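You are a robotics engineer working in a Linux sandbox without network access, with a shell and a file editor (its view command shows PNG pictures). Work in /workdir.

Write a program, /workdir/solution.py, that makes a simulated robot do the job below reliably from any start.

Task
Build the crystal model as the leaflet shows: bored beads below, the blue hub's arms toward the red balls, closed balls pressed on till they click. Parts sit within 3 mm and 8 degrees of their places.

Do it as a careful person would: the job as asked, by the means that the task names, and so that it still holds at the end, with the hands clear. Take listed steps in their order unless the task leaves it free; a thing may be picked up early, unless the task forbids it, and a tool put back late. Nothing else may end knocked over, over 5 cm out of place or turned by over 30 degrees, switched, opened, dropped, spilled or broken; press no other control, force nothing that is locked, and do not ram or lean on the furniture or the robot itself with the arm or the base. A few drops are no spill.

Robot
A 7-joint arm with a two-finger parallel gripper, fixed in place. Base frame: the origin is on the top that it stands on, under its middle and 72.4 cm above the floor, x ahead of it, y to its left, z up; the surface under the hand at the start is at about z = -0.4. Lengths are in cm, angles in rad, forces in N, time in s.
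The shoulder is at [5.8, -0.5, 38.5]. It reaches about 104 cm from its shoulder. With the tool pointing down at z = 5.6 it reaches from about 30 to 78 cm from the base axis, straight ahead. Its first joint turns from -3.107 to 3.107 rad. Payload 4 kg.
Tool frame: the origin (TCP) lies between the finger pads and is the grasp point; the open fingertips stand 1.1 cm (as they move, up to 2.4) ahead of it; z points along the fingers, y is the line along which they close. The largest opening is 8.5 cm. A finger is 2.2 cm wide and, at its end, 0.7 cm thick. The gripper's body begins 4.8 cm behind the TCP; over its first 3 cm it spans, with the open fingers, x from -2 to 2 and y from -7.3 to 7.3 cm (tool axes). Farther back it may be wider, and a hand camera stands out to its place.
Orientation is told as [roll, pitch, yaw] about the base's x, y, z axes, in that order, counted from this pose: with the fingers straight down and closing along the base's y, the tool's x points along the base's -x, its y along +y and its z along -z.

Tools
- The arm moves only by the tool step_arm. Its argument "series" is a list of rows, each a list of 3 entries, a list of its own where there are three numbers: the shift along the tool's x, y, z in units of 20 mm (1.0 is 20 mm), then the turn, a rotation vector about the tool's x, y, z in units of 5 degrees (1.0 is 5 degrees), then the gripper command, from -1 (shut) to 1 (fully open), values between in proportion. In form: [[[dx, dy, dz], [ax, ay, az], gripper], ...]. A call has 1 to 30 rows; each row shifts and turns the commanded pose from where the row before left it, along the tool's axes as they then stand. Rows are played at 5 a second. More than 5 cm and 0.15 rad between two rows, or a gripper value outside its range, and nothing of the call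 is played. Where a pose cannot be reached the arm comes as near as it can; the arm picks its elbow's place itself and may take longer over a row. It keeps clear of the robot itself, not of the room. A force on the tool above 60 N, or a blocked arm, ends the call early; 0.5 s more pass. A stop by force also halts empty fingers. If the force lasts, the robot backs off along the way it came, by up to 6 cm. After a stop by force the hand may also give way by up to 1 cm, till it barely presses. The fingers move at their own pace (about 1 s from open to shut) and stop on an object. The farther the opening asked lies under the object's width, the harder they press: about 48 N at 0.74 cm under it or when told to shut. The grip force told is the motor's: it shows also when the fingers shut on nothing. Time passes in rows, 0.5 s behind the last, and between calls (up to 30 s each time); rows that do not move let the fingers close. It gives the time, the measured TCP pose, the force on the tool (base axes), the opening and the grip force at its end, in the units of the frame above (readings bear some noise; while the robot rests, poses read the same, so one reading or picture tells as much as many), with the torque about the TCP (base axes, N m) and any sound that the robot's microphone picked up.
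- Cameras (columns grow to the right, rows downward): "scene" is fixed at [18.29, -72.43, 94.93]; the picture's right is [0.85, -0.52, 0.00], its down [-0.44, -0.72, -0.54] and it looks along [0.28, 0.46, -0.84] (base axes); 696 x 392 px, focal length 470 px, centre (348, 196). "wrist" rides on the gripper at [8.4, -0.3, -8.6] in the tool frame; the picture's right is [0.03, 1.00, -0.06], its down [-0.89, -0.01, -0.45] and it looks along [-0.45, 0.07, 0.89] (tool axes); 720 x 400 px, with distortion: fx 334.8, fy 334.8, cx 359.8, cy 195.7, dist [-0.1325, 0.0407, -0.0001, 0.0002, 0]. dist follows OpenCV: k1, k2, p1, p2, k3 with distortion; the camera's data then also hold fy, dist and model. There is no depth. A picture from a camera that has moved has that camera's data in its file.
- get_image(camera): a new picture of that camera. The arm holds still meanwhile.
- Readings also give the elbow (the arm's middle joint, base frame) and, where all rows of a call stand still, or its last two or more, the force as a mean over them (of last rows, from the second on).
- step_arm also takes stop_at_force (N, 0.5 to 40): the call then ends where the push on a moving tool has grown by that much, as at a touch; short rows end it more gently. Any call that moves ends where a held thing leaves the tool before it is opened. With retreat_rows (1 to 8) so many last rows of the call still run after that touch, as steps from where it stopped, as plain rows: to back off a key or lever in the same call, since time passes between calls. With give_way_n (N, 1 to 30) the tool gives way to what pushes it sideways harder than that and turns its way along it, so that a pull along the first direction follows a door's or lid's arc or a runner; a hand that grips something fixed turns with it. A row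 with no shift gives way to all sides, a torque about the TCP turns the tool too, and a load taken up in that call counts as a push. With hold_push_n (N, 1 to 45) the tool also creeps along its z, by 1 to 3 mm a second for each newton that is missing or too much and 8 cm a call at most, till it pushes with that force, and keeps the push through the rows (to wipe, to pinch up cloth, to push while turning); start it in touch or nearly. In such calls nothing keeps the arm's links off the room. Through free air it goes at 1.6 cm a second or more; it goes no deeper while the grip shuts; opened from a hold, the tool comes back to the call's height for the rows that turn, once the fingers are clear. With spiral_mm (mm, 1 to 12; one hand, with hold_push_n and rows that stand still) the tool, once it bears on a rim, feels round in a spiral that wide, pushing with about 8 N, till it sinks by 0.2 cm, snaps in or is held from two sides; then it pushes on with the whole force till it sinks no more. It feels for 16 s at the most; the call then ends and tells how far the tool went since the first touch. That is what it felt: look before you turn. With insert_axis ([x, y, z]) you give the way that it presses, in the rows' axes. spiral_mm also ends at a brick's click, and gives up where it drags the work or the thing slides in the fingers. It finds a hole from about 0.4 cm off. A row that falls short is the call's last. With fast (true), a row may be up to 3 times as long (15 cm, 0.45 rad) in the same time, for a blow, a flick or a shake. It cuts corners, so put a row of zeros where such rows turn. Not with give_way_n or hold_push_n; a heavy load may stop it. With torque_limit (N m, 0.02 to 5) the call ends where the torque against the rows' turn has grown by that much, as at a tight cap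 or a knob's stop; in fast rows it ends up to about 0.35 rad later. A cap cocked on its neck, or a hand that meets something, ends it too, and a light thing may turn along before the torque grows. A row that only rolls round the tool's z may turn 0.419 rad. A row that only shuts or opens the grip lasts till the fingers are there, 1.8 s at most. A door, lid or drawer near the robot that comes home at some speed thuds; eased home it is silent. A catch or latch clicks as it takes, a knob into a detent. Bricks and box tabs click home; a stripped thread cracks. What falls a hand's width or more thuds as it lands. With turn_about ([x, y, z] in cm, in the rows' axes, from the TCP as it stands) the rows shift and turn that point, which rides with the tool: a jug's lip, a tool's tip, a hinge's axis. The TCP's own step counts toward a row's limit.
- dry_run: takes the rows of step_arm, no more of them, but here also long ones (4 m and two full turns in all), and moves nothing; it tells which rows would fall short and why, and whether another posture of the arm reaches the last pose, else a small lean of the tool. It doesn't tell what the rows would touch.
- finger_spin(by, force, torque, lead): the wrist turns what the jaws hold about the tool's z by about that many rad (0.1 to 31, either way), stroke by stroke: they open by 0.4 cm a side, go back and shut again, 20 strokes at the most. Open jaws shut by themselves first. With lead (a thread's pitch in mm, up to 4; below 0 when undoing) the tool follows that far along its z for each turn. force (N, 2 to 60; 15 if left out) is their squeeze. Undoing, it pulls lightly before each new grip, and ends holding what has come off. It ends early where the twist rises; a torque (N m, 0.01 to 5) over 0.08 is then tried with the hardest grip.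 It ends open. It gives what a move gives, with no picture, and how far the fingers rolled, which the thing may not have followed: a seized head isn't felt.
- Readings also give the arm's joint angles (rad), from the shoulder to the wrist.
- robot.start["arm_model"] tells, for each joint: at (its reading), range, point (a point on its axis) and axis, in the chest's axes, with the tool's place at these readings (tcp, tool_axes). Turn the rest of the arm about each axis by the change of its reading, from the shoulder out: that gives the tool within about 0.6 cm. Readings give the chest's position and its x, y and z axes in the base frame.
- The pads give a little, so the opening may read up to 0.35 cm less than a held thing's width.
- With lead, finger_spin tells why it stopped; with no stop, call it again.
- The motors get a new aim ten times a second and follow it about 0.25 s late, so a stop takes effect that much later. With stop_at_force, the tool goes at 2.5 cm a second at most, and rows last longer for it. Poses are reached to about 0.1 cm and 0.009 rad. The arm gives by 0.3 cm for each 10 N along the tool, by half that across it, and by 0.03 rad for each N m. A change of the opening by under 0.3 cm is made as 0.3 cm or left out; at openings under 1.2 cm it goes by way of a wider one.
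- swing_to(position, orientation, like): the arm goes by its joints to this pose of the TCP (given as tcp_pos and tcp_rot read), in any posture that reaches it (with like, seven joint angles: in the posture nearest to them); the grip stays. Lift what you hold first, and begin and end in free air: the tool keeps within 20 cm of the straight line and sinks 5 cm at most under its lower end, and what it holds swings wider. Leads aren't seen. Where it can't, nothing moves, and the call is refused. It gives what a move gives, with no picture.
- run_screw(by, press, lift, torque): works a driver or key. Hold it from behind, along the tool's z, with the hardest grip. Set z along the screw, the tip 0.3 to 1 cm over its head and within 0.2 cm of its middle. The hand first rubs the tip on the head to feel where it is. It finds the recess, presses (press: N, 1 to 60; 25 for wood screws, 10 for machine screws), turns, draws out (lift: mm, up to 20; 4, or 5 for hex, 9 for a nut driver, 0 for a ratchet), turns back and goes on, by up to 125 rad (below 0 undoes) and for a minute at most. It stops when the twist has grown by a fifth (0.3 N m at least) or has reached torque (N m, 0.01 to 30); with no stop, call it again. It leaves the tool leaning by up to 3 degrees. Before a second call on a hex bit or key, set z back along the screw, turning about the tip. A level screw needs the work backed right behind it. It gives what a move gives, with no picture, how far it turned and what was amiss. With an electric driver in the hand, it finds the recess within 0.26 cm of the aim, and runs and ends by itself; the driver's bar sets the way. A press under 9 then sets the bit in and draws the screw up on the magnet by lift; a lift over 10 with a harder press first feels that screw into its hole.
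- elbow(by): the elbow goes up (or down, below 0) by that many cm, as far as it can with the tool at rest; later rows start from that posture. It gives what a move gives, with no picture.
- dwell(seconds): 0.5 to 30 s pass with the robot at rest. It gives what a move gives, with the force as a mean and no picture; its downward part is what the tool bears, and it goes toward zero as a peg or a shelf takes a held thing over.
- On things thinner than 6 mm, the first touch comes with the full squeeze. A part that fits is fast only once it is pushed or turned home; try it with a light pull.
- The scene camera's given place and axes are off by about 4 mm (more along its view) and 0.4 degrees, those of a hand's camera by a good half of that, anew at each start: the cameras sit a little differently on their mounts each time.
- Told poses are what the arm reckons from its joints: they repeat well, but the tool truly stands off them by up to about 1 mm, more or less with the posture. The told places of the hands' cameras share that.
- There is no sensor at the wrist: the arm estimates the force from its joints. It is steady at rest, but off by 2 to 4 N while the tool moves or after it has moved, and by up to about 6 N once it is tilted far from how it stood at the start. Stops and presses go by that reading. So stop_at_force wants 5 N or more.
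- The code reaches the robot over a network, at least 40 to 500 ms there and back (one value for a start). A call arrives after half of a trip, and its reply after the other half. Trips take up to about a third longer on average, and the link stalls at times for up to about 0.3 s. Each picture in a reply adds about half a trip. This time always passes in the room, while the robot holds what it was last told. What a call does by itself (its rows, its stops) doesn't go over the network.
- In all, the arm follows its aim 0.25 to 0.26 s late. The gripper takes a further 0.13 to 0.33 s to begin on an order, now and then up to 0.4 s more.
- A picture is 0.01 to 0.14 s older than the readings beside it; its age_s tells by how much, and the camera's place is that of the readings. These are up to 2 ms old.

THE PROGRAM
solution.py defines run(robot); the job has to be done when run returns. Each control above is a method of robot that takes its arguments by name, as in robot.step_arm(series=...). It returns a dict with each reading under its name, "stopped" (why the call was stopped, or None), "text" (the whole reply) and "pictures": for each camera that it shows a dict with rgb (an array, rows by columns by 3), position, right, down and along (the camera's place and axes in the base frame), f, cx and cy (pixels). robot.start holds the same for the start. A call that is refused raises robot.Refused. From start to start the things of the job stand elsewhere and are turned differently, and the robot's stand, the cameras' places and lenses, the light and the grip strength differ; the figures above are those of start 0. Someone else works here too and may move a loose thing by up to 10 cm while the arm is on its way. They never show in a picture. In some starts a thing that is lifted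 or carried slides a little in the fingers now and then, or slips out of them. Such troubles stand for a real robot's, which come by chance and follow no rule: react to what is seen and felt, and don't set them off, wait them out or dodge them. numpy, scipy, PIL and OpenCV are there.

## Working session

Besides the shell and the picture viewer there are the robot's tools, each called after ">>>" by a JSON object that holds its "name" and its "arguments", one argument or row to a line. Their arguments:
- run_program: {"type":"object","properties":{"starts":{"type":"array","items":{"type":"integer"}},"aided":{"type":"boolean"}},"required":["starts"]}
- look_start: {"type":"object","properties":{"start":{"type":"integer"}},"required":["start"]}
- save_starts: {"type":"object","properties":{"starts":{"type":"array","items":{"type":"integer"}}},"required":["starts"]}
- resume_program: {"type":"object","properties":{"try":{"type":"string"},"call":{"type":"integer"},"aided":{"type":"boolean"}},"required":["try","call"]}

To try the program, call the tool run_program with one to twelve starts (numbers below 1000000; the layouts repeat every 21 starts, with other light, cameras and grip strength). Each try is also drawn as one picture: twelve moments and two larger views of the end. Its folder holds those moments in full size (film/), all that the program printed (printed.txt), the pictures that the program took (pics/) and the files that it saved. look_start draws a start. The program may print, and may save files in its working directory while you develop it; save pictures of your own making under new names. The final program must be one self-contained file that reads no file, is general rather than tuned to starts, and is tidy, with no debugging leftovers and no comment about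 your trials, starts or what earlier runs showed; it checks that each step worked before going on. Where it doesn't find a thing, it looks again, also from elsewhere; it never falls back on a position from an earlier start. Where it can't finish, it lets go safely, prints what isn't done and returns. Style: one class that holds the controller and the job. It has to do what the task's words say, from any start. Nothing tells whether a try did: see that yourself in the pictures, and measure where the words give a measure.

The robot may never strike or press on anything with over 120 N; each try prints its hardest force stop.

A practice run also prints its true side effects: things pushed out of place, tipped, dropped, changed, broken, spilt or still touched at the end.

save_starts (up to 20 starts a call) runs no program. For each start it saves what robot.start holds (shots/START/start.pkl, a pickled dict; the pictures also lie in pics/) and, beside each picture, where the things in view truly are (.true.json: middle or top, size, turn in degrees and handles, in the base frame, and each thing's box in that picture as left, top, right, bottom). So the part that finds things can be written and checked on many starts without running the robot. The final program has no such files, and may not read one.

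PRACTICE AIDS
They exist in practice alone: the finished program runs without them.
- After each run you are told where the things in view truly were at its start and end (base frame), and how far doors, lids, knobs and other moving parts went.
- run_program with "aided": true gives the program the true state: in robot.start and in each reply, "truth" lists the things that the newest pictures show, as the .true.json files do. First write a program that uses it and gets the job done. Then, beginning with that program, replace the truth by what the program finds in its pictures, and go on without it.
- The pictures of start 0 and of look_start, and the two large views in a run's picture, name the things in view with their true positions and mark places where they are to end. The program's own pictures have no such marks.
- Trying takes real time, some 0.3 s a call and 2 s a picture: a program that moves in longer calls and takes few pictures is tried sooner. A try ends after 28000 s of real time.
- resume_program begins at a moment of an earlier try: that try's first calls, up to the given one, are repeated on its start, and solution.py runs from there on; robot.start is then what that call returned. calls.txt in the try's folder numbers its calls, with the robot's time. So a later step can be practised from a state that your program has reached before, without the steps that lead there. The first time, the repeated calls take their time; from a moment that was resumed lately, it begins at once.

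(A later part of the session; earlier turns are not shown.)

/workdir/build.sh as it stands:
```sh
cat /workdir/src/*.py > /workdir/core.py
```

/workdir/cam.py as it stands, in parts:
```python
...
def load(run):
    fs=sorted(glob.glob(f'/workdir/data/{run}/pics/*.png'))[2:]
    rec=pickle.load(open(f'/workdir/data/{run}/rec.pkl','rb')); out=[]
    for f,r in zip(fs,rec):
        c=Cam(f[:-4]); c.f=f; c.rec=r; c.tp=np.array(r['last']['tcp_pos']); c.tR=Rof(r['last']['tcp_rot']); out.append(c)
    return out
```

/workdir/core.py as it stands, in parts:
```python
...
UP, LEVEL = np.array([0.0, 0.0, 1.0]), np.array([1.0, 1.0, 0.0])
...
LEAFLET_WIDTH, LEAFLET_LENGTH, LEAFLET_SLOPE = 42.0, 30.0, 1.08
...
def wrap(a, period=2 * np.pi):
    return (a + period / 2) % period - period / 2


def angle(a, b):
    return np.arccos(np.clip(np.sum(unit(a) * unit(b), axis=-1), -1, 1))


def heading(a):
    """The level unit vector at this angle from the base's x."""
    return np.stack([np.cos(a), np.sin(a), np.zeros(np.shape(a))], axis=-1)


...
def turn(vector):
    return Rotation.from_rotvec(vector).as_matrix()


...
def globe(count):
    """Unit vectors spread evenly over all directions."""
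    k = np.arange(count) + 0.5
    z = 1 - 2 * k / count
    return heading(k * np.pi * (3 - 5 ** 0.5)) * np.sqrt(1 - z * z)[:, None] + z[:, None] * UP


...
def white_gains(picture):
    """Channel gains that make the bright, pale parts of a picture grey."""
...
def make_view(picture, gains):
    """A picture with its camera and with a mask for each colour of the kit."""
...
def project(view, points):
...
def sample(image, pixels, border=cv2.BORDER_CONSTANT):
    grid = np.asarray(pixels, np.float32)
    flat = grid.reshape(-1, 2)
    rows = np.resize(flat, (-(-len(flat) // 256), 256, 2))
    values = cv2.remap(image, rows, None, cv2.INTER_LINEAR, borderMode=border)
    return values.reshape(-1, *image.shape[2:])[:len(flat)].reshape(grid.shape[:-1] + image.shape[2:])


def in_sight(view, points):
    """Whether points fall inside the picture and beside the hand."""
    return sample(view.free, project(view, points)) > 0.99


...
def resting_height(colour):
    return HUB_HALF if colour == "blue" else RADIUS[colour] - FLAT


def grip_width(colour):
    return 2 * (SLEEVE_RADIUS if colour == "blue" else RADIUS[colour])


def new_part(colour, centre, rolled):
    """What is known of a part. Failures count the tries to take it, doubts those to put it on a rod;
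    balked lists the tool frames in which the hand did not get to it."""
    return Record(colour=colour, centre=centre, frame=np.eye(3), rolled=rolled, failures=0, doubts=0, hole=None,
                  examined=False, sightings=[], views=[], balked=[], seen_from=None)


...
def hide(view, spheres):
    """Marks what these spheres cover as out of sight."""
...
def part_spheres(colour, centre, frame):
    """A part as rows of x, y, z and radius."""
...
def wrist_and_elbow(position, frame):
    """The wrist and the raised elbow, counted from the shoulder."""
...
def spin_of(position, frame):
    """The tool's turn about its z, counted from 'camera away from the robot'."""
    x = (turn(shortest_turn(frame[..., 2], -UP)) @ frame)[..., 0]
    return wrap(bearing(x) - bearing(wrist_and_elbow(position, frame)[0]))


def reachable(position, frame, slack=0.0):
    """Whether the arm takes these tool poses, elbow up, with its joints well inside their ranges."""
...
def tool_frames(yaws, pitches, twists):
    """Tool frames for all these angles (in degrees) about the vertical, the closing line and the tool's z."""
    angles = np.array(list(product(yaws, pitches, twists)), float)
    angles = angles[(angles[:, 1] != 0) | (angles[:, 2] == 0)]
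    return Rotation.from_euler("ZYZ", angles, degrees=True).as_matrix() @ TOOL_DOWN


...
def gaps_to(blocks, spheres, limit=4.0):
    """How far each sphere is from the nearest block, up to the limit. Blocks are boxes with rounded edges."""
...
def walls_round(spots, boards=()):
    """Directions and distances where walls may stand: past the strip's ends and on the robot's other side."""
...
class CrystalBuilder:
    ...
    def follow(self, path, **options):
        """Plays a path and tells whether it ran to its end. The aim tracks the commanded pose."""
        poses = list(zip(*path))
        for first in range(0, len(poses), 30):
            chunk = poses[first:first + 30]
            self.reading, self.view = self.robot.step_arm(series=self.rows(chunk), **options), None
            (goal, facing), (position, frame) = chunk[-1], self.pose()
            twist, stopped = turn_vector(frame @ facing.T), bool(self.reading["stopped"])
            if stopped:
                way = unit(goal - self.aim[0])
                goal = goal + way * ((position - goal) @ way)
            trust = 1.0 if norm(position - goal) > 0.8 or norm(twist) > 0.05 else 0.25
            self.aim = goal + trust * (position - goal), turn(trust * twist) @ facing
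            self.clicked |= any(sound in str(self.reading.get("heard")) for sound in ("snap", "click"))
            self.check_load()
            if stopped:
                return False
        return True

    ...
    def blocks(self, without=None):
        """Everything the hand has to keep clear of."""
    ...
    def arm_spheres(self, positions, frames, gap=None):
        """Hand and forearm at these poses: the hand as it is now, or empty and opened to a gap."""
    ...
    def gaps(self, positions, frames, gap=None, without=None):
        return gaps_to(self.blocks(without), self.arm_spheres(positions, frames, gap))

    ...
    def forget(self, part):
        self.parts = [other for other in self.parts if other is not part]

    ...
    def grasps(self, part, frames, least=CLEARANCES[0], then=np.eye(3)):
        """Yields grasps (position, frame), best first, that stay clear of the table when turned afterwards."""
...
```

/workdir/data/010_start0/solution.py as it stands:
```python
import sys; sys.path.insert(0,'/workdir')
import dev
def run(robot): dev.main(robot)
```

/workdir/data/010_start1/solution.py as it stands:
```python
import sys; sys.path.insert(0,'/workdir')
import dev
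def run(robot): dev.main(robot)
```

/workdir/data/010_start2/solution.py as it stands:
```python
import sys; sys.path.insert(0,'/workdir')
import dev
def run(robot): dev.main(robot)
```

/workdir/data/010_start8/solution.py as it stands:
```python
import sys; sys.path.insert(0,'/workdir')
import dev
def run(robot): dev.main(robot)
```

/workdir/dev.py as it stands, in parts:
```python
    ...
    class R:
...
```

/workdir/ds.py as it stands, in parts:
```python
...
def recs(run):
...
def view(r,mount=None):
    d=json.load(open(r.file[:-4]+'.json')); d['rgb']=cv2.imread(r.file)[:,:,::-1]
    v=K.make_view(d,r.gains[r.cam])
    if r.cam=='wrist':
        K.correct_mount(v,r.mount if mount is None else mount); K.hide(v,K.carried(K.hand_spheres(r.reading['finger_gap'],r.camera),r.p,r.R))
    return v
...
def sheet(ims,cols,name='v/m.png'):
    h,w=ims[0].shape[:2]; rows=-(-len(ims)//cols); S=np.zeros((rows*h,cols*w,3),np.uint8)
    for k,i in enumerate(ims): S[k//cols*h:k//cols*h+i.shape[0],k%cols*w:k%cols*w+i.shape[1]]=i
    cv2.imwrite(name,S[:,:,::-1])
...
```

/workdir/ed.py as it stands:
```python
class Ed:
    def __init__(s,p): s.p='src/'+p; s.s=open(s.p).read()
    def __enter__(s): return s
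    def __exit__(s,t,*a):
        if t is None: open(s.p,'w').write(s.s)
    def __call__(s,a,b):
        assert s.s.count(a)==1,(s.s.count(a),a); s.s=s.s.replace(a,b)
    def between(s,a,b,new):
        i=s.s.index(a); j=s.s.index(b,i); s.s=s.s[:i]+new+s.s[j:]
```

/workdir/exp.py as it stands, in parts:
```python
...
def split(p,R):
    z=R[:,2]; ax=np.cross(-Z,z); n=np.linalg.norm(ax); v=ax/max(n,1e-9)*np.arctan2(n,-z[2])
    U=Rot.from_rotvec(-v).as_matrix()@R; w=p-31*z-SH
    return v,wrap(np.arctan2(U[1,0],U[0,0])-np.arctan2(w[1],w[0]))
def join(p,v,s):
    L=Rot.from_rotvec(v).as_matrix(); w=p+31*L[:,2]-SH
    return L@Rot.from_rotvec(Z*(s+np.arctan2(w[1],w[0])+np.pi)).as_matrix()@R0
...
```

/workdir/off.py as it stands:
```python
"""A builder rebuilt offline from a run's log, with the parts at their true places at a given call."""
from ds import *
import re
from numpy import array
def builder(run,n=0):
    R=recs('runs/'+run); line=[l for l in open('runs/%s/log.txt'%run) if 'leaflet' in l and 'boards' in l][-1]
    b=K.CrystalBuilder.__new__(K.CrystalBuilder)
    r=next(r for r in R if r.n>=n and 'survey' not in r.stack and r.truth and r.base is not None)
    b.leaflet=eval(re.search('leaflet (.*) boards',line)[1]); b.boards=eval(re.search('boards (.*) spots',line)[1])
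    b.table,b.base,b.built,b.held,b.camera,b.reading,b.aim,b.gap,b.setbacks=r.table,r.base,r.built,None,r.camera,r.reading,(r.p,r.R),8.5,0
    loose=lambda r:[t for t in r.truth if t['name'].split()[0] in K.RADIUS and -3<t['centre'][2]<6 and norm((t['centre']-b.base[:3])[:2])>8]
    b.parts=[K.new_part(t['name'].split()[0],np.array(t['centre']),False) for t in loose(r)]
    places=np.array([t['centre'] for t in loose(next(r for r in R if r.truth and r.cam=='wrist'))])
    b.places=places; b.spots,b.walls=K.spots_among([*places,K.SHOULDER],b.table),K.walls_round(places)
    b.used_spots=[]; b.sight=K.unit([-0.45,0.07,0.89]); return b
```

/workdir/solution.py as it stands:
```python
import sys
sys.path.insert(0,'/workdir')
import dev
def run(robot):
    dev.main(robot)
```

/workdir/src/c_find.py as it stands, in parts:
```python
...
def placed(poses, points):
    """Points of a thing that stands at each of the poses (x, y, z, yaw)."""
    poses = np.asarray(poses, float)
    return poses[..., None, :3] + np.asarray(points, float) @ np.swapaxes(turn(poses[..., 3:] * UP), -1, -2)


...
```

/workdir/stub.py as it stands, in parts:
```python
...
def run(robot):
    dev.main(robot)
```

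View /workdir/v/m.png

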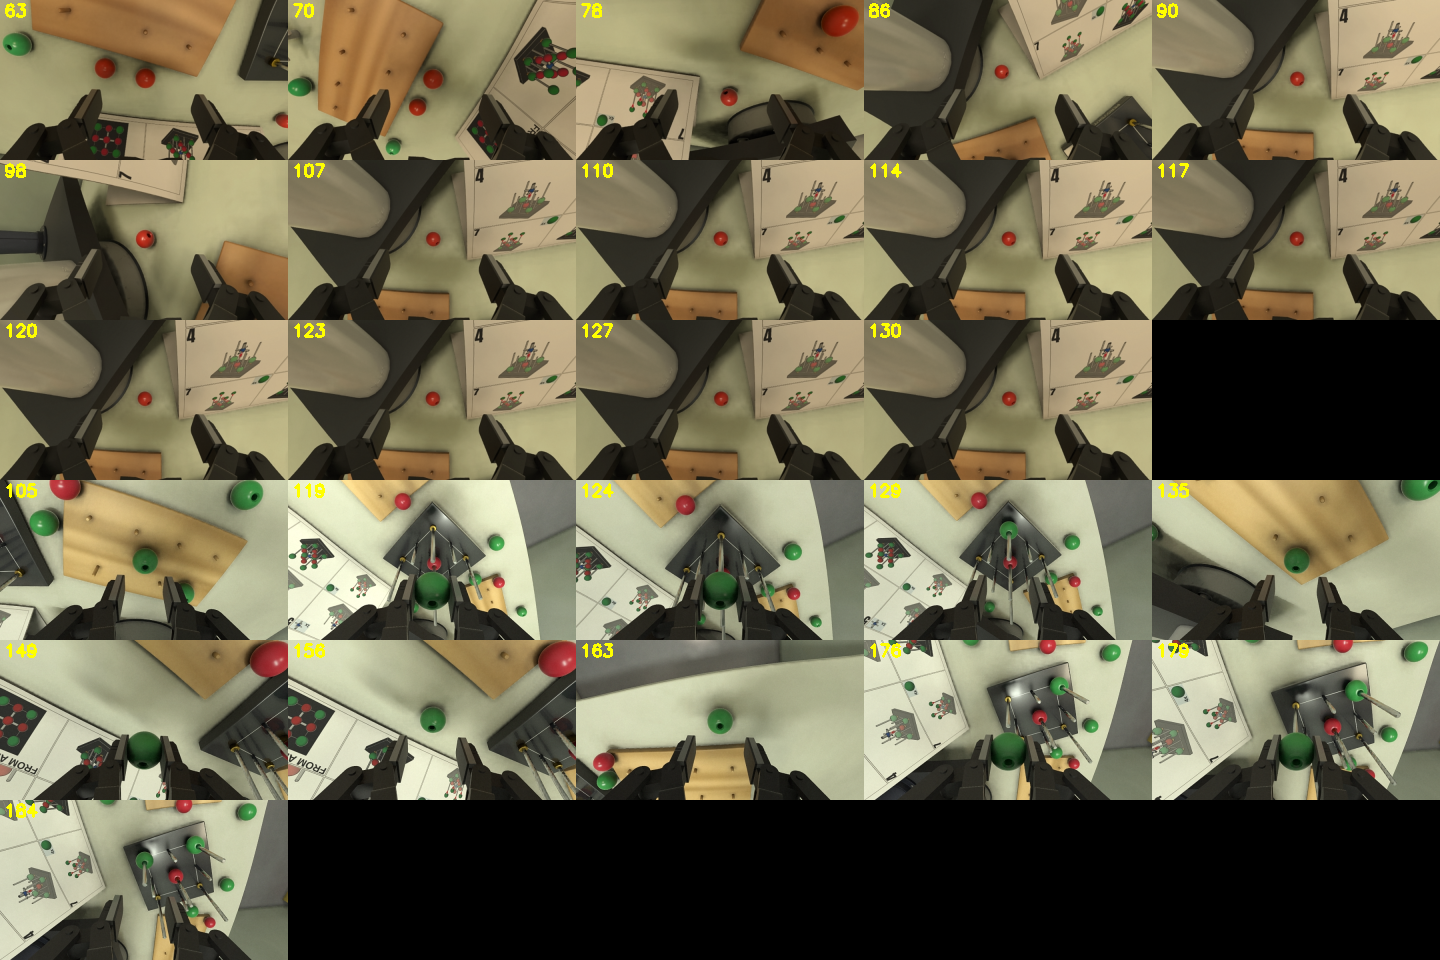

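```bash
cd /workdir && cat > t35.py <<'E'
"""Monte Carlo: a part is shifted by 5..10 cm; is there any grasp (alone, tightest clearance)?"""
import os; os.environ['OMP_NUM_THREADS']=os.environ['OPENBLAS_NUM_THREADS']='1'
from t24 import *
from multiprocessing import Pool
def layouts():
    by={}
    for d in sorted(glob.glob('runs/03[3469]_*')+glob.glob('runs/043_*')): by[int(d[-3:])%21]=d.split('/')[1]
    return [by[k] for k in sorted(by)]
def cases(run,each=8):
    b=builder(run,0); b.walls=K.walls_round(b.places,b.boards); rng=np.random.default_rng(int(run[-3:])); orig=list(b.parts); b.aim=(b.base[:3]+33*K.UP,K.TOOL_DOWN)
    for src in orig:
        for _ in range(each):
            p=K.new_part(src.colour,src.centre+K.heading(rng.uniform(0,6.3))*rng.uniform(5,10),True); b.parts=[o for o in orig if o is not src]
            on=any((np.abs((p.centre-x[:3])@K.turn(x[3]*K.UP))[:2]<K.BOARD_HALF).all() for x in b.boards)
            if on!=(src.centre[2]-b.table-K.resting_height(p.colour)>0.6): continue
            bl=[x for x in b.blocks() if x[2][1]<150]
            if K.gaps_to(bl,K.part_spheres(p.colour,p.centre,p.frame)).min()<-0.25: continue
            p.sightings=[1,2]; b.parts.append(p); yield b,p
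def job(run):
    out=[]; n=0
    for b,p in cases(run):
        n+=1; parts=b.parts; b.parts=[p]
        if not any(b.grasps(p,K.tool_frames(K.YAWS,K.LEANS,[0]))) and not any(b.grasps(p,K.ALL_GRASPS,0.0)):
            b.parts=parts; pickle.dump(b,open('v/mv_%s_%d.pkl'%(run[-3:],n),'wb')); out.append((run[-3:],n,p.colour,p.centre.round(0),round(norm((p.centre-K.SHOULDER)[:2]))))
    return n,out
if __name__=='__main__':
    for f in glob.glob('v/mv_*.pkl'): os.remove(f)
    with Pool(os.cpu_count()) as P: res=P.map(job,layouts())
    bad=sum([r[1] for r in res],[]); print(len(layouts()),'layouts',sum(r[0] for r in res),'cases',len(bad),'bad')
    print('; '.join('%s_%d %s (%d,%d) r%d'%(a,n,c[0],p[0],p[1],r) for a,n,c,p,r in sorted(bad,key=lambda x:x[-1])))
E
time python t35.py; python - <<'E'
import pickle,numpy as np
s=pickle.load(open('/workdir/shots/0/start.pkl','rb'))
m=s['arm_model']; print(m if len(str(m))<1800 else str(m)[:1800])
E
```

```text
21 layouts 1359 cases 14 bad
516_60 r (11,-11) r12; 612_9 g (7,14) r14; 520_6 g (19,-7) r15; 521_27 r (9,17) r17; 521_23 r (9,20) r20; 521_25 r (7,22) r22; 312_12 r (28,-1) r22; 518_29 g (78,45) r85; 408_62 r (88,-52) r97; 504_12 g (101,-24) r98; 408_22 g (96,-38) r98; 514_42 r (93,-45) r98; 504_15 g (103,-20) r99; 408_64 r (91,-51) r100
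{'at': [-0.37909, 0.39671, 0.3365, 1.63782, -0.14085, 1.1301, -2.38936], 'range': [[-3.05433, 3.05433], [-2.19911, 2.19911], [-3.05433, 3.05433], [0.03491, 2.53073], [-3.05433, 3.05433], [-2.04204, 2.04204], [-3.05433, 3.05433]], 'point': [[6.0, 0.0, -12.83], [5.8, -0.5, 0.0], [13.12, -4.1, 19.41], [21.07, -6.62, 38.73], [35.25, -19.01, 29.78], [42.27, -25.54, 25.27], [42.28, -25.55, 8.53]], 'axis': [[0.0, 0.0, 1.0], [0.3701, 0.929, 0.0], [-0.3589, 0.143, -0.9224], [0.6322, 0.7642, -0.1275], [-0.6611, 0.6179, 0.4256], [0.6827, 0.7307, -0.0005], [-0.0004, 0.001, 1.0]], 'slides': [False, False, False, False, False, False, False], 'tcp': [42.29, -25.56, -5.68], 'tool_axes': [[-1.0, -0.0008, -0.0004], [-0.0008, 1.0, -0.001], [0.0004, -0.001, -1.0]]}
real	0m38.631s
user	1m3.676s
sys	0m2.960s
```

```bash
cd /workdir && cat > t36.py <<'E'
from ds import *
import sys
def track(run,colour,pts,last):
    fs=sorted(glob.glob('runs/%s/pics/*wrist.png'%run),key=lambda p:int(p.split('/')[-1].split('_')[0])); g=None; out=[]
    for f in fs:
        n=int(f.split('/')[-1].split('_')[0])
        if n>last: break
        d=json.load(open(f[:-4]+'.json')); d['rgb']=cv2.imread(f)[:,:,::-1]
        if g is None: g=K.white_gains(d)
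        v=K.make_view(d,g); K.hide(v,np.array([[0,0,-100,1.]]))
        s=''.join('-' if not K.in_sight(v,np.array([p]))[0] else 'X' if K.sample(v.masks[colour],K.project(v,np.array(p)+K.globe(20)*.9)).mean()>.4 else '.' for p in pts)
        out.append('%d:%s(%d,%d,%d)'%(n,s,*v.position))
    print(run,*out)
track('042_start617','red',[[24.4,-1.4,1.2],[16.1,2.4,1.2]],100)
track('042_start612','green',[[16.5,11.1,1.4],[10.8,16.8,1.4]],260)
for s in (612,617):
    r=recs('runs/043_start%d'%s)[0]; print([(t['name'],t['tilt'],t['yaw']) for t in r.truth if 'bead' in t['name']])
E
python t36.py; grep -h "next_part <red" runs/043_start617/log.txt | head -2; sed -n 44,66p runs/042_start617/calls.txt | tr '\n' ';' | sed 's/ s / /g; s/step_arm/S/g'
```

```text
042_start617 0:--(43,19,43) 10:X.(0,-43,41) 14:X.(25,-44,38) 18:X.(40,-16,43) 24:X.(38,13,38) 27:--(34,8,38) 33:--(67,3,43) 40:--(61,6,38) 51:--(42,20,17) 56:--(55,25,17) 63:X.(58,11,17) 70:--(47,8,17) 78:.X(33,-7,14) 86:.X(23,0,26) 90:.X(21,3,27) 98:.X(26,-5,17)
042_start612 0:--(35,20,33) 9:X.(42,-17,41) 13:X.(57,0,35) 16:X.(39,27,42) 21:X.(11,38,38) 29:--(11,29,35) 35:X.(35,55,43) 39:--(23,54,40) 43:--(23,50,18) 48:X.(31,61,18) 54:--(44,52,18) 62:--(35,42,18) 70:--(46,6,16) 85:X.(33,32,28) 92:..(33,32,24) 97:..(33,32,28) 101:.X(28,14,12) 105:..(38,4,16) 119:.X(35,41,27) 124:.X(35,41,23) 129:.X(35,41,27) 135:.-(33,2,15) 149:..(24,51,14) 156:..(24,51,14) 163:--(46,-8,16) 176:..(21,39,28) 179:..(21,39,24) 184:..(21,39,28) 193:.X(5,39,13) 196:.X(5,39,13) 199:.X(5,39,13) 203:--(9,55,18) 206:--(15,52,16) 219:X.(26,29,28) 225:X.(26,29,24) 230:..(26,28,28) 236:.X(5,39,13) 240:.X(5,39,13) 243:.X(5,39,13) 246:.X(5,39,13) 249:.X(5,39,13) 252:.X(5,39,13) 256:.X(5,39,13) 259:.X(5,39,13)
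[('green bead', 0, -144.0), ('green bead', 0, -39.0), ('green bead', 0, 104.0), ('red bead', 0, -166.0)]
[('green bead', 0, -52.0), ('green bead', 108, 154.0), ('green bead', 0, -130.0), ('green bead', 0, -41.0), ('red bead', 0, -167.0)]
     < next_part <red [24.27 -1.4   1.32] n3 hole 4 d0 f0>
     < next_part <red [55.6   0.15  2.44] n10 hole None d0 f0>
44 67.8 S;45 67.9 get_image;46 68.4 dry_run;47 70.5 S;48 72.0 elbow;49 73.8 S;50 75.2 elbow;51 75.5 get_image;52 75.9 dry_run;53 77.8 S;54 79.2 elbow;55 80.9 S;56 82.3 elbow;57 82.4 get_image;58 86.2 dry_run;59 87.2 S;60 89.2 S;61 91.1 S;62 92.4 S;63 92.5 get_image;64 93.5 dry_run;65 94.8 S;66 97.4 S;
```

```bash
cd /workdir && python - <<'E'
import cv2,numpy as np
g=lambda s,n:cv2.imread('runs/042_start%d/pics/%03d_wrist.png'%(s,n))
cv2.imwrite('v/m.png',np.hstack([g(617,78),g(612,101)]))
E
```

```text
(no output)
```

View /workdir/v/m.png

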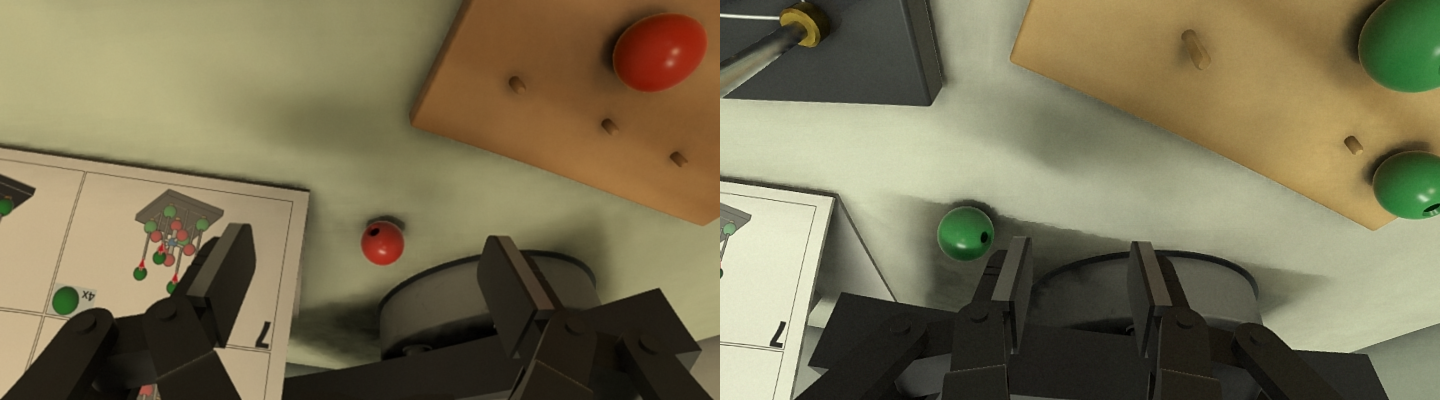

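```bash
cd /workdir && cat > t37.py <<'E'
from ds import *
import os,re
n=0
for d in sorted(glob.glob('runs/0[234]*_*')):
    if not os.path.exists(d+'/rec.pkl') or d[5:8] in ('035','036','040','041'): continue
    try: R=[r for r in recs(d) if r.truth]
    except Exception: continue
    log=open(d+'/log.txt').read()
    if '> build' not in log or not R: continue
    n+=1
    shut=[int(m[1]) for m in re.finditer(r'#(\d+) .* g [0-9.]+ ([0-9.]+)',log) if float(m[2])>10]
    slip=[int(m[1]) for m in re.finditer(r'#(\d+) .*left the tool',log)]
    last={}
    for r in R:
        cur=[t for t in r.truth if t['name'].split()[0] in K.RADIUS and -3<t['centre'][2]<5.2]
        if r.n<60:
            for t in cur: last[(t['name'],tuple(np.round(t['centre'][:2])))]=t
            continue
        if r.held or any(s<r.n for s in slip) or 'put_down' in r.stack:
            for t in cur: last[(t['name'],tuple(np.round(t['centre'][:2])))]=t
            continue
        for t in cur:
            c=np.array(t['centre'])
            if r.base is not None and norm((c-r.base[:3])[:2])<8: continue
            same=[o for o in last.values() if o['name']==t['name']]
            if same and min(norm(c-o['centre']) for o in same)>1.5:
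                gone=[o for o in same if min(norm(np.array(x['centre'])-o['centre']) for x in cur)>1]
                o=min(gone or same,key=lambda o:norm(c-o['centre'])); v=c-o['centre']
                if norm(v)<20: print(d[5:8],d[-3:],r.n,t['name'],'from',np.round(o['centre'][:2]),'by',v[:2].round(0),'tilt',o['tilt'],t['tilt'],'dyaw %d'%K.wrap(t['yaw']-o['yaw'],360),'tcp',(r.p-o['centre']).round(0),r.stack[-1])
            last[(t['name'],tuple(np.round(t['centre'][:2])))]=t
print(n,'runs')
E
python t37.py
```

```text
0 runs
```

```bash
cd /workdir && sed -i "s/if '> build' not in log or not R/if 'PRINT' not in log or not R/" t37.py && python t37.py | cut -c1-150 | tail -42
```

```text
024 216 336 green ball from [ 23. -26.] by [-2.  4.] tilt 0 0 dyaw 1 tcp [-12.  -7.   6.] pick
025 213 477 green ball from [32. 17.] by [3. 1.] tilt 0 0 dyaw 1 tcp [-0. -1.  8.] pick
026 301 133 green bead from [ 17. -32.] by [-6. -5.] tilt 0 115 dyaw -29 tcp [-0.  0.  7.] pick
026 303 65 green bead from [ 64. -25.] by [9. 1.] tilt 0 146 dyaw -130 tcp [-0.  0.  7.] pick
026 307 416 green ball from [ 36. -24.] by [ 6. -4.] tilt 0 163 dyaw -130 tcp [-0.  0.  7.] pick
027 314 135 green bead from [ 84. -10.] by [1. 5.] tilt 0 92 dyaw 26 tcp [-2.  0.  7.] pick
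027 314 138 green bead from [85. -5.] by [0. 2.] tilt 92 89 dyaw -1 tcp [-1.  3. 10.] look_at
027 319 306 red ball from [48. -1.] by [-4.  0.] tilt 0 146 dyaw -20 tcp [-8. -3.  7.] pick
030 406 271 red ball from [ 18. -21.] by [-3.  5.] tilt 0 0 dyaw 0 tcp [50. 20.  6.] pick
033 506 243 red ball from [ 14. -33.] by [-3.  8.] tilt 0 0 dyaw -10 tcp [44. -1.  7.] pick
033 507 186 green bead from [18. 48.] by [-6.  2.] tilt 0 107 dyaw -30 tcp [0. 0. 7.] pick
033 512 63 red bead from [24. -1.] by [8. 1.] tilt 0 0 dyaw -3 tcp [ 1. -1.  7.] pick
034 506 115 green bead from [ 16. -17.] by [4. 4.] tilt 0 0 dyaw 1 tcp [-0. -2.  7.] pick
034 509 75 green bead from [ 35. -12.] by [2. 8.] tilt 0 21 dyaw 1 tcp [-0.  0.  7.] pick
034 515 144 green bead from [  3. -34.] by [-2.  7.] tilt 0 72 dyaw -31 tcp [-0. -0.  7.] pick
034 518 395 red ball from [92. 22.] by [6. 2.] tilt 0 0 dyaw 2 tcp [-3. -1.  7.] pick
038 610 184 blue hub from [ 55. -44.] by [ 8. -3.] tilt 0 61 dyaw -7 tcp [ 0.  0. 10.] pick
039 312 124 green bead from [ 20. -28.] by [-0. -7.] tilt 0 90 dyaw 75 tcp [0. 0. 7.] pick
75 runs
```

```bash
cd /workdir; cat > t38.py <<'E'
from t24 import *
def case(run,old,new):
    b=builder(run,0); b.walls=K.walls_round(b.places,b.boards); b.aim=(b.base[:3]+33*K.UP,K.TOOL_DOWN)
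    p=min(b.parts,key=lambda p:norm(p.centre[:2]-old)); b.forget(p); b.parts.append(p); p.centre=np.r_[new,p.centre[2]]; p.sightings=[1,2]; return b
def all_cases():
    yield '617',case('043_start617',(24.4,-1.4),(16.1,2.4))
    yield '612',case('043_start612',(16.5,11.1),(10.8,16.8))
    for f in sorted(glob.glob('v/mv_*.pkl')):
        b=pickle.load(open(f,'rb'))
        if norm(b.parts[-1].centre)<40: yield f[5:-4],b
if __name__=='__main__':
  for name,b in all_cases():
    p=b.parts[-1]; c=p.centre; w=K.grip_width(p.colour); b.parts=[p]
    fr=K.tool_frames(K.YAWS,range(-96,97,8),range(-90,91,15)); fr=np.tile(fr,(2,1,1)); lift=np.repeat([0.2,.7],len(fr)//2); pos=c+lift[:,None]*K.UP-1.15*fr[...,2]
    g=np.concatenate([b.gaps(pos[i:i+500],fr[i:i+500],w+1.4).min(axis=1) for i in range(0,len(fr),500)])
    wr,el=K.wrist_and_elbow(pos,fr); bend=K.angle(wr-el,fr[...,2]); rad=norm(wr[:,:2],axis=1); span=norm(wr,axis=1)
    print(name,c.round(0),'free',(g>0).sum(),'best by slack',[round(float(np.where(K.reachable(pos,fr,s),g,-9).max()),1) for s in (0,.1,.18,.3)])
    for k in sorted(np.flatnonzero(g>0),key=lambda k:bend[k])[:1]: print('    z',fr[k][:,2],'x',fr[k][:,0],'bend %.2f rad %.0f span %.0f spin %.1f g %.1f'%(bend[k],rad[k],span[k],K.spin_of(pos[k],fr[k]),g[k]))
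    k=np.argmax(np.where(K.reachable(pos,fr,.1),g,-9)); sp=b.arm_spheres(pos[k],fr[k],w+1.4)
    print('    best reachable z',fr[k][:,2],'bend %.2f rad %.0f'%(bend[k],rad[k]),[(x[2].round(0).tolist(),round(float(K.gaps_to([x],sp).min()),1)) for x in b.blocks() if K.gaps_to([x],sp).min()<0.1])
E
python t38.py
```

```text
617 [16.  2.  1.] free 0 best by slack [-0.6, -0.6, -0.6, -0.6]
    best reachable z [-0.45  0.45 -0.77] bend 0.38 rad 28 [([25.0, 15.0, 9.0], -0.2), ([200.0, 200.0, 25.0], -0.6)]
612 [11. 17.  1.] free 10 best by slack [-0.2, 0.3, 0.3, 0.4]
    z [-0.71  0.55 -0.44] x [-0.49  0.05  0.87] bend 0.77 rad 28 span 36 spin 2.8 g 0.0
    best reachable z [-0.78  0.45 -0.44] bend 0.82 rad 30 []
312_12 [28. -1.  1.] free 338 best by slack [0.3, 0.3, 0.3, 0.3]
    z [-0.14  0.   -0.99] x [ 0.7  -0.71 -0.1 ] bend 0.07 rad 27 span 27 spin -0.8 g 0.1
    best reachable z [-0.13 -0.04 -0.99] bend 0.09 rad 26 []
516_60 [ 11. -11.   2.] free 3 best by slack [-0.0, -0.0, 0.1, 0.3]
    z [-0.12  0.89 -0.44] x [-0.31  0.39  0.87] bend 1.10 rad 40 span 46 spin -3.0 g 0.0
    best reachable z [-0.32  0.77 -0.56] bend 0.93 rad 38 [([10.0, 18.0, 2.0], -0.0), ([13.0, 8.0, 1.0], -0.0)]
520_6 [19. -7.  1.] free 456 best by slack [0.3, 0.3, 0.3, 0.3]
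    z [-0.24  0.14 -0.96] x [ 0.94  0.27 -0.19] bend 0.10 rad 24 span 24 spin 0.8 g 0.5
    best reachable z [-0.35  0.2  -0.91] bend 0.18 rad 28 []
521_23 [ 9. 20.  1.] free 7 best by slack [-0.1, -0.1, 0.2, 0.2]
    z [-0.83  0.   -0.56] x [-0.56  0.    0.83] bend 0.86 rad 36 span 41 spin 2.6 g 0.0
    best reachable z [-0.78  0.45 -0.44] bend 0.83 rad 29 [([10.0, 18.0, 2.0], -0.1)]
521_25 [ 7. 22.  1.] free 0 best by slack [-0.3, -0.1, -0.1, -0.1]
    best reachable z [-0.9   0.   -0.44] bend 1.02 rad 38 [([10.0, 18.0, 2.0], -0.1)]
521_27 [ 9. 17.  1.] free 1 best by slack [-0.7, -0.2, -0.2, 0.1]
    z [-0.9   0.   -0.44] x [-0.44  0.    0.9 ] bend 0.97 rad 36 span 43 spin 2.6 g 0.1
    best reachable z [-0.78  0.45 -0.44] bend 0.78 rad 28 [([10.0, 18.0, 2.0], -0.2)]
612_9 [ 7. 14.  1.] free 0 best by slack [-1.4, -1.2, -1.0, -1.0]
    best reachable z [-0.83  0.34 -0.44] bend 0.74 rad 28 [([10.0, 18.0, 2.0], -1.2), ([11.0, 3.0, 4.0], -0.5), ([11.0, 3.0, 4.0], -0.1), ([25.0, 15.0, 9.0], -1.1)]
```

```bash
cd /workdir; wc -l solution.py core.py; cat > t39.py <<'E'
from t38 import *
from t35 import layouts
r=recs('runs/043_start617')[0]; print({t['name'] for t in r.truth})
out=[]
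for run in layouts():
    b=builder(run,0); R=recs('runs/'+run); t=[t for r in R[:12] if r.truth for t in r.truth if 'leaf' in t['name']]
    foot,hw=b.leaflet
    out.append('%.1f'%hw+(':%.1f'%((foot[:3]-t[0]['centre'])@K.heading(foot[3])) if t else ''))
print(*out); print(t[:1])
name,b=next(all_cases()); p=b.parts[-1]; b.parts=[p]; c=p.centre
fr=K.tool_frames(K.YAWS,range(-96,97,8),range(-90,91,15)); fr=np.tile(fr,(2,1,1)); lift=np.repeat([0.2,.7],len(fr)//2); pos=c+lift[:,None]*K.UP-1.15*fr[...,2]
for hw in (b.leaflet[1],24,23,22,21):
    b.leaflet=(b.leaflet[0],hw)
    g=np.concatenate([b.gaps(pos[i:i+500],fr[i:i+500],4.4).min(axis=1) for i in range(0,len(fr),500)])
    print(hw,(g>0).sum(),[round(float(np.where(K.reachable(pos,fr,s),g,-9).max()),1) for s in (0,.1,.18,.3)],any(b.grasps(p,K.ALL_GRASPS,0.0)))
E
python t39.py
```

```text
    5 solution.py
 1726 core.py
 1731 total
{'blue hub', 'red ball', 'green ball', 'crystal model base', 'red bead', 'green bead'}
24.6 22.6 22.8 25.4:-4.0 26.4 25.5 24.0 23.9 25.4 25.9 24.1 22.9 24.5 25.4 22.4 26.2 31.4 24.0 30.8 23.4 23.1
[]
25.39844290202823 0 [-0.6, -0.6, -0.6, -0.6] False
24 2 [-0.4, -0.3, -0.3, -0.3] False
23 13 [-0.2, -0.2, -0.2, 0.1] False
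22 44 [0.2, 0.2, 0.2, 0.4] True
21 112 [0.6, 0.6, 0.6, 0.6] True
```

```bash
cd /workdir && cat > t40.py <<'E'
from t38 import *
from t35 import layouts
def survey_views(run):
    R=recs('runs/'+run); m=[r for r in R if 'survey' not in r.stack][0].mount
    return [view(r,m) for r in R if 'survey' in r.stack and r.cam=='wrist'][:-4]
if __name__=='__main__':
  ims=[]
  for run in [layouts()[k] for k in (3,8,16,18)]:
    b=builder(run,0); foot,hw=b.leaflet; F=K.turn(foot[3]*K.UP)@K.turn([K.LEAFLET_SLOPE,0,0])
    u,v=np.meshgrid(np.arange(-34,34,1/3),np.arange(35,-3,-1/3)); P=foot[:3]+u[...,None]*F[:,0]+v[...,None]*F[:,1]
    for w in survey_views(run)[:7]:
        px=K.project(w,P); i=np.clip(K.sample(w.rgb,px)*K.sample(w.free,px)[...,None],0,255).astype(np.uint8); i[::4,[39,165]]=(255,0,255); ims.append(i)
    ims+=[ims[0]*0]*(-len(ims)%7)
  sheet(ims,7)
E
python t40.py
```

```text
(no output)
```

View /workdir/v/m.png

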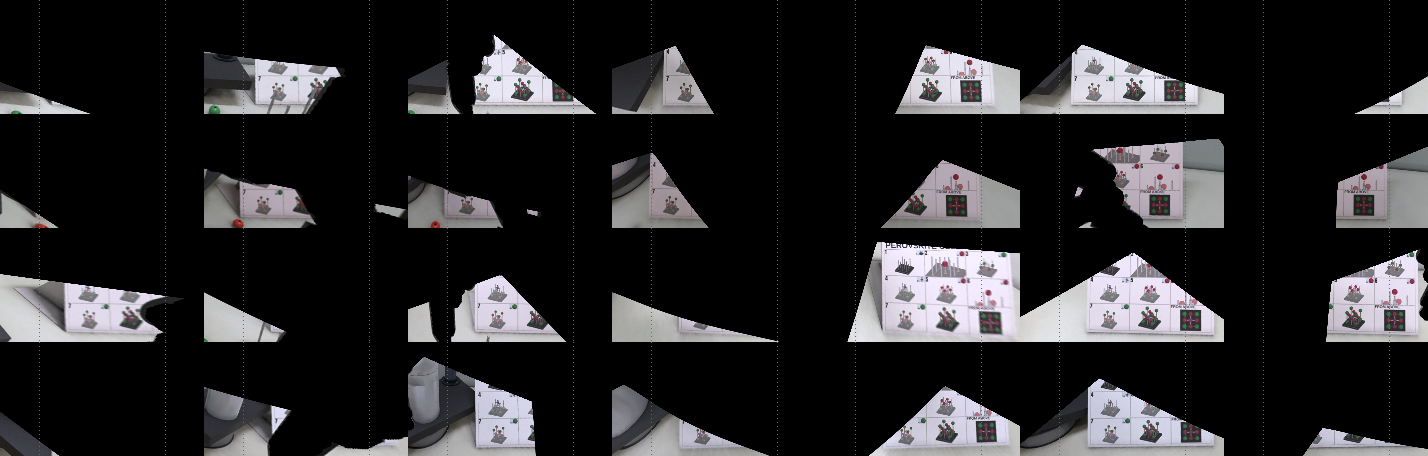

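```bash
cd /workdir && PYTHONPATH=. python - <<'E'
from ed import Ed
with Ed('c_find.py') as r:
    r("""def find_leaflet(views, table):
""",'''def sheet_contrast(view, poses):
    """How plainly the leaflet's two side edges show, for each pose of its foot."""
    edges = np.array(list(product((-LEAFLET_WIDTH / 2, LEAFLET_WIDTH / 2), np.arange(1, LEAFLET_LENGTH), [0])))
    left, right = (project(view, placed(poses, (edges + [s, 0, 0]) @ turn([-LEAFLET_SLOPE, 0, 0])))
                   for s in (-0.3, 0.3))
    shown = sample(view.free, left) * sample(view.free, right) > 0.99
    fall = (sample(view.rgb, left) - sample(view.rgb, right))[..., 2] * np.sign(edges[:, 0])
    return np.sum(np.tanh(fall / 15) * shown, axis=-1)


def find_leaflet(views, table):
''')
    r("""    low, high = spread[first], spread[ends[first] - 1]
    middle = along * (low + high) / 2 + back * foot + table * UP
    return np.r_[middle, yaw], LEAFLET_WIDTH - (high - low) / 2
""","""    middles = np.arange(spread[ends[first] - 1] - LEAFLET_WIDTH / 2 - 2, spread[first] + LEAFLET_WIDTH / 2 + 2, 0.1)
    poses = np.insert(middles[:, None] * along + back * foot + table * UP, 3, yaw, axis=1)
    contrast = sum(sheet_contrast(view, poses) for view in views)
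    likely = poses[contrast >= 0.7 * contrast.max() - 5]
    return (likely[0] + likely[-1]) / 2, (LEAFLET_WIDTH + norm(likely[0] - likely[-1])) / 2
""")
E
sh build.sh; cat > t41.py <<'E'
import os; os.environ['OMP_NUM_THREADS']=os.environ['OPENBLAS_NUM_THREADS']='1'
from t40 import *
from multiprocessing import Pool
cv2.setNumThreads(1)
def job(run):
    try: V=survey_views(run); table=[r for r in recs('runs/'+run) if 'survey' not in r.stack][0].table
    except Exception as e: return None
    sc=[]; f=K.sheet_contrast
    def spy(v,p): sc.append(f(v,p)); return sc[-1]
    K.sheet_contrast=spy; L=K.find_leaflet(V,table); K.sheet_contrast=f
    if L is None: return int(run.split('start')[1]),None,0,0,0
    s=sum(sc); k=np.argmax(s); other=s[np.abs(np.arange(len(s))-k)>10].max(initial=0)
    return int(run.split('start')[1]),L[0],L[1],s[k],other
if __name__=='__main__':
    runs=[d.split('/')[1] for d in sorted(glob.glob('runs/02[4-9]_*')+glob.glob('runs/03[0-689]_*')+glob.glob('runs/043_*'))]
    with Pool(os.cpu_count()) as P: res=[r for r in P.map(job,runs) if r]
    print(len(res),'none',[r[0] for r in res if r[1] is None]); res=[r for r in res if r[1] is not None]
    for l in range(21):
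        g=[r for r in res if r[0]%21==l]; m=np.median([r[1] for r in g],axis=0)
        print(l,*['%.1f/%.1f(%d,%d)'%((r[1]-m)[:3]@K.heading(m[3]),r[2]-21,r[3],r[4]) for r in g])
E
time python t41.py
```

```text
74 none [211, 213, 214, 216, 219, 220, 223, 224]
0 -0.2/0.4(111,33) 0.2/0.3(68,24)
1 0.1/0.3(67,11) -0.0/0.4(77,21) -0.1/0.3(106,21) 0.3/0.2(88,28) -0.1/0.3(95,23) 0.1/0.3(109,17)
2 0.3/0.2(67,16) 0.0/0.3(114,24) -0.1/0.3(131,13) 0.1/0.3(123,21) -0.1/0.3(130,19)
3 -0.0/0.3(90,31) 0.2/0.3(60,19) 0.3/0.4(58,15) -2.2/2.6(33,19) -2.2/2.7(20,14) 0.0/0.3(70,19)
4 -0.0/0.2(128,28) -0.0/0.2(101,23) 0.0/0.2(39,11)
5 0.0/0.3(143,12) 0.1/0.4(75,30) -0.0/0.3(92,18)
6 -0.0/0.3(112,17) 0.2/0.2(77,4) -0.0/0.3(96,31)
7 0.0/0.2(58,21) 0.0/0.3(43,17) -0.0/0.3(128,33)
8 -0.0/0.4(101,22) 0.1/0.2(75,22) -3.6/4.8(19,15) 0.1/0.3(82,21)
9 -0.2/0.3(59,13) 0.1/0.3(51,18) -0.0/0.3(51,7) 0.0/0.3(50,10)
10 -0.0/0.3(39,17) -0.0/0.3(57,6) 0.0/0.3(46,17)
11 0.1/0.3(88,31) -0.0/0.3(78,38) 0.0/0.3(114,30)
12 -0.0/0.3(71,14) 0.0/0.3(55,17)
13 -0.0/0.2(127,35) 0.0/0.3(125,43) 0.0/0.3(125,44) -0.1/0.2(47,19)
14 -1.8/5.1(29,21) 1.8/0.3(106,17)
15 0.1/0.3(102,48) -0.1/0.3(47,10)
16 0.1/0.3(72,35) -0.0/0.3(125,39) -0.1/0.3(125,42)
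17 7.1/0.8(54,38) -7.1/0.2(36,18)
18 0.0/0.3(62,28) -0.0/0.3(70,25)
19 -0.0/0.3(78,33) 0.0/0.3(105,35)
20 -0.1/0.2(31,15) 0.1/0.2(106,24)
real	0m23.349s
user	0m39.738s
sys	0m2.830s
```

```bash
cd /workdir && cat > t42.py <<'E'
from t40 import *
ims=[]
for d in sorted(glob.glob('runs/02[4-9]_*')+glob.glob('runs/03[0-689]_*')):
    if int(d.split('start')[1])%21!=17: continue
    run=d[5:]; V=survey_views(run); table=[r for r in recs(d) if 'survey' not in r.stack][0].table
    foot,hw=K.find_leaflet(V,table); print(run,len(V),foot,hw,builder(run,0).leaflet); F=K.turn(foot[3]*K.UP)@K.turn([K.LEAFLET_SLOPE,0,0])
    u,v=np.meshgrid(np.arange(-34,34,1/3),np.arange(35,-3,-1/3)); P=foot[:3]+u[...,None]*F[:,0]+v[...,None]*F[:,1]
    for w in V[:7]:
        px=K.project(w,P); i=np.clip(K.sample(w.rgb,px)*K.sample(w.free,px)[...,None],0,255).astype(np.uint8); i[::4,[39,165]]=(255,0,255); ims.append(i)
    ims+=[ims[0]*0]*(-len(ims)%7)
sheet(ims,7)
E
python t42.py
```

```text
027_start311 7 [10.75 46.85 -0.65  1.38] 21.750000000000014 (array([12.43, 54.61, -0.62,  1.4 ]), np.float64(31.420985329753446))Traceback (most recent call last):
  File "/workdir/t42.py", line 5, in <module>
    run=d[5:]; V=survey_views(run); table=[r for r in recs(d) if 'survey' not in r.stack][0].table
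                 ~~~~~~~~~~~~^^^^^
  File "/workdir/t40.py", line 4, in survey_views
    R=recs('runs/'+run); m=[r for r in R if 'survey' not in r.stack][0].mount
  File "/workdir/ds.py", line 6, in recs
    f=open(run+'/rec.pkl','rb'); out=[]
FileNotFoundError: [Errno 2] No such file or directory: 'runs/032_start500/rec.pkl'
```

View /workdir/v/m.png

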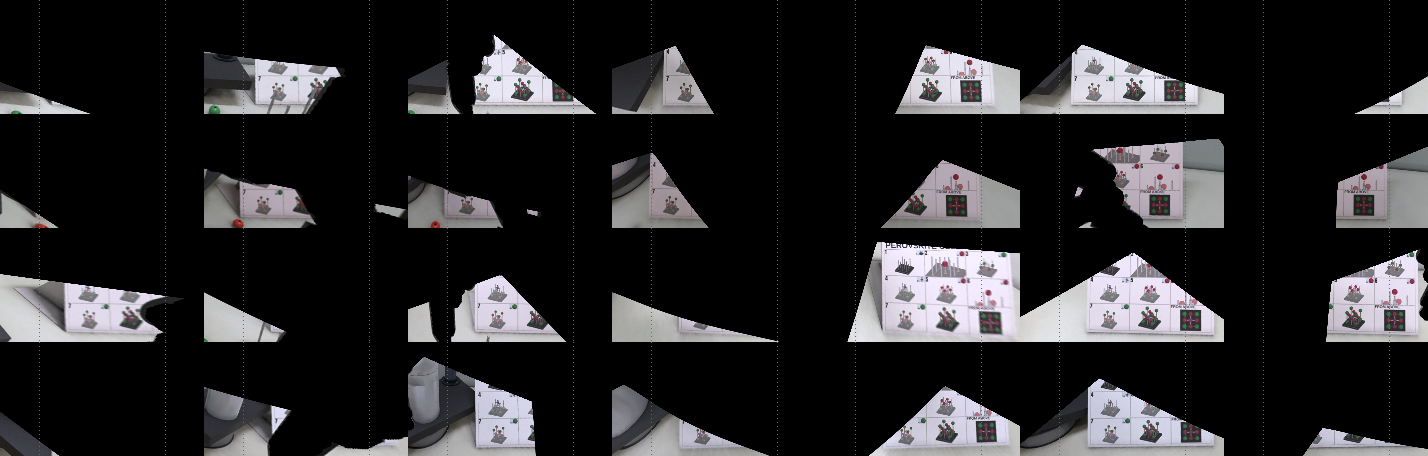

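```bash
cd /workdir && sed -i "s/%21!=17: continue/%21!=17 or '032_' in d: continue/" t42.py && python t42.py
```

```text
027_start311 7 [10.75 46.85 -0.65  1.38] 21.750000000000014 (array([12.43, 54.61, -0.62,  1.4 ]), np.float64(31.420985329753446))Traceback (most recent call last):
  File "/workdir/t42.py", line 5, in <module>
    run=d[5:]; V=survey_views(run); table=[r for r in recs(d) if 'survey' not in r.stack][0].table
                 ~~~~~~~~~~~~^^^^^
  File "/workdir/t40.py", line 4, in survey_views
    R=recs('runs/'+run); m=[r for r in R if 'survey' not in r.stack][0].mount
                           ~~~~~~~~~~~~~~~~~~~~~~~~~~~~~~~~~~~~~~~~~^^^
IndexError: list index out of range
```

View /workdir/v/m.png

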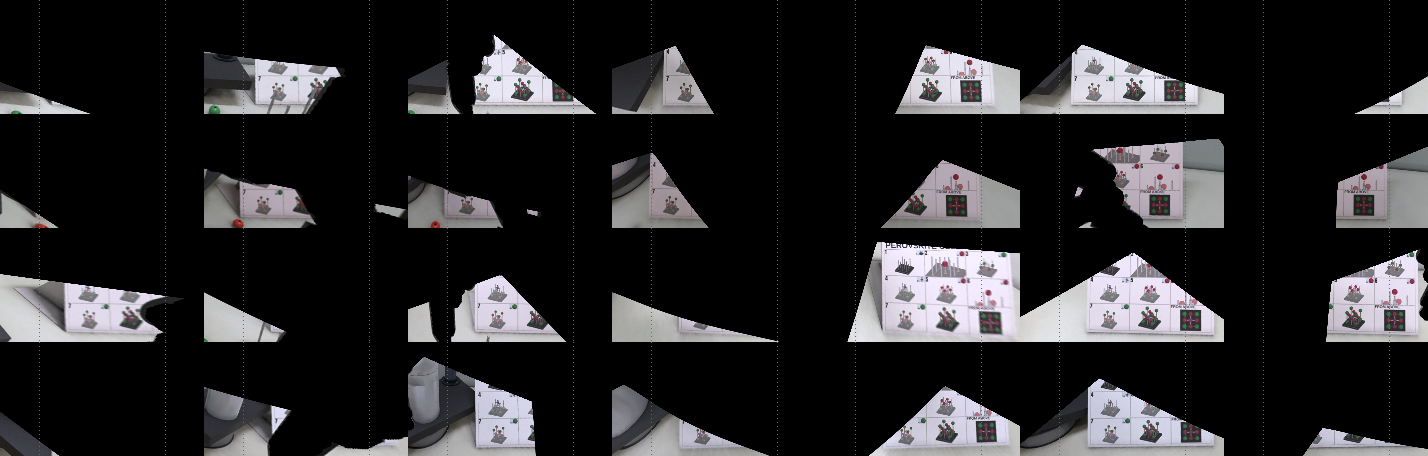

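```bash
cd /workdir && sed -i "s/^for d in .*/for d in ('runs\/027_start311','runs\/036_start521'):/" t42.py && rm v/m.png && python t42.py
```

```text
027_start311 7 [10.75 46.85 -0.65  1.38] 21.750000000000014 (array([12.43, 54.61, -0.62,  1.4 ]), np.float64(31.420985329753446))
036_start521 7 [ 7.65 33.06 -0.61  1.36] 21.150000000000006 (array([10.38, 45.6 , -0.61,  1.36]), np.float64(23.980213250648756))
```

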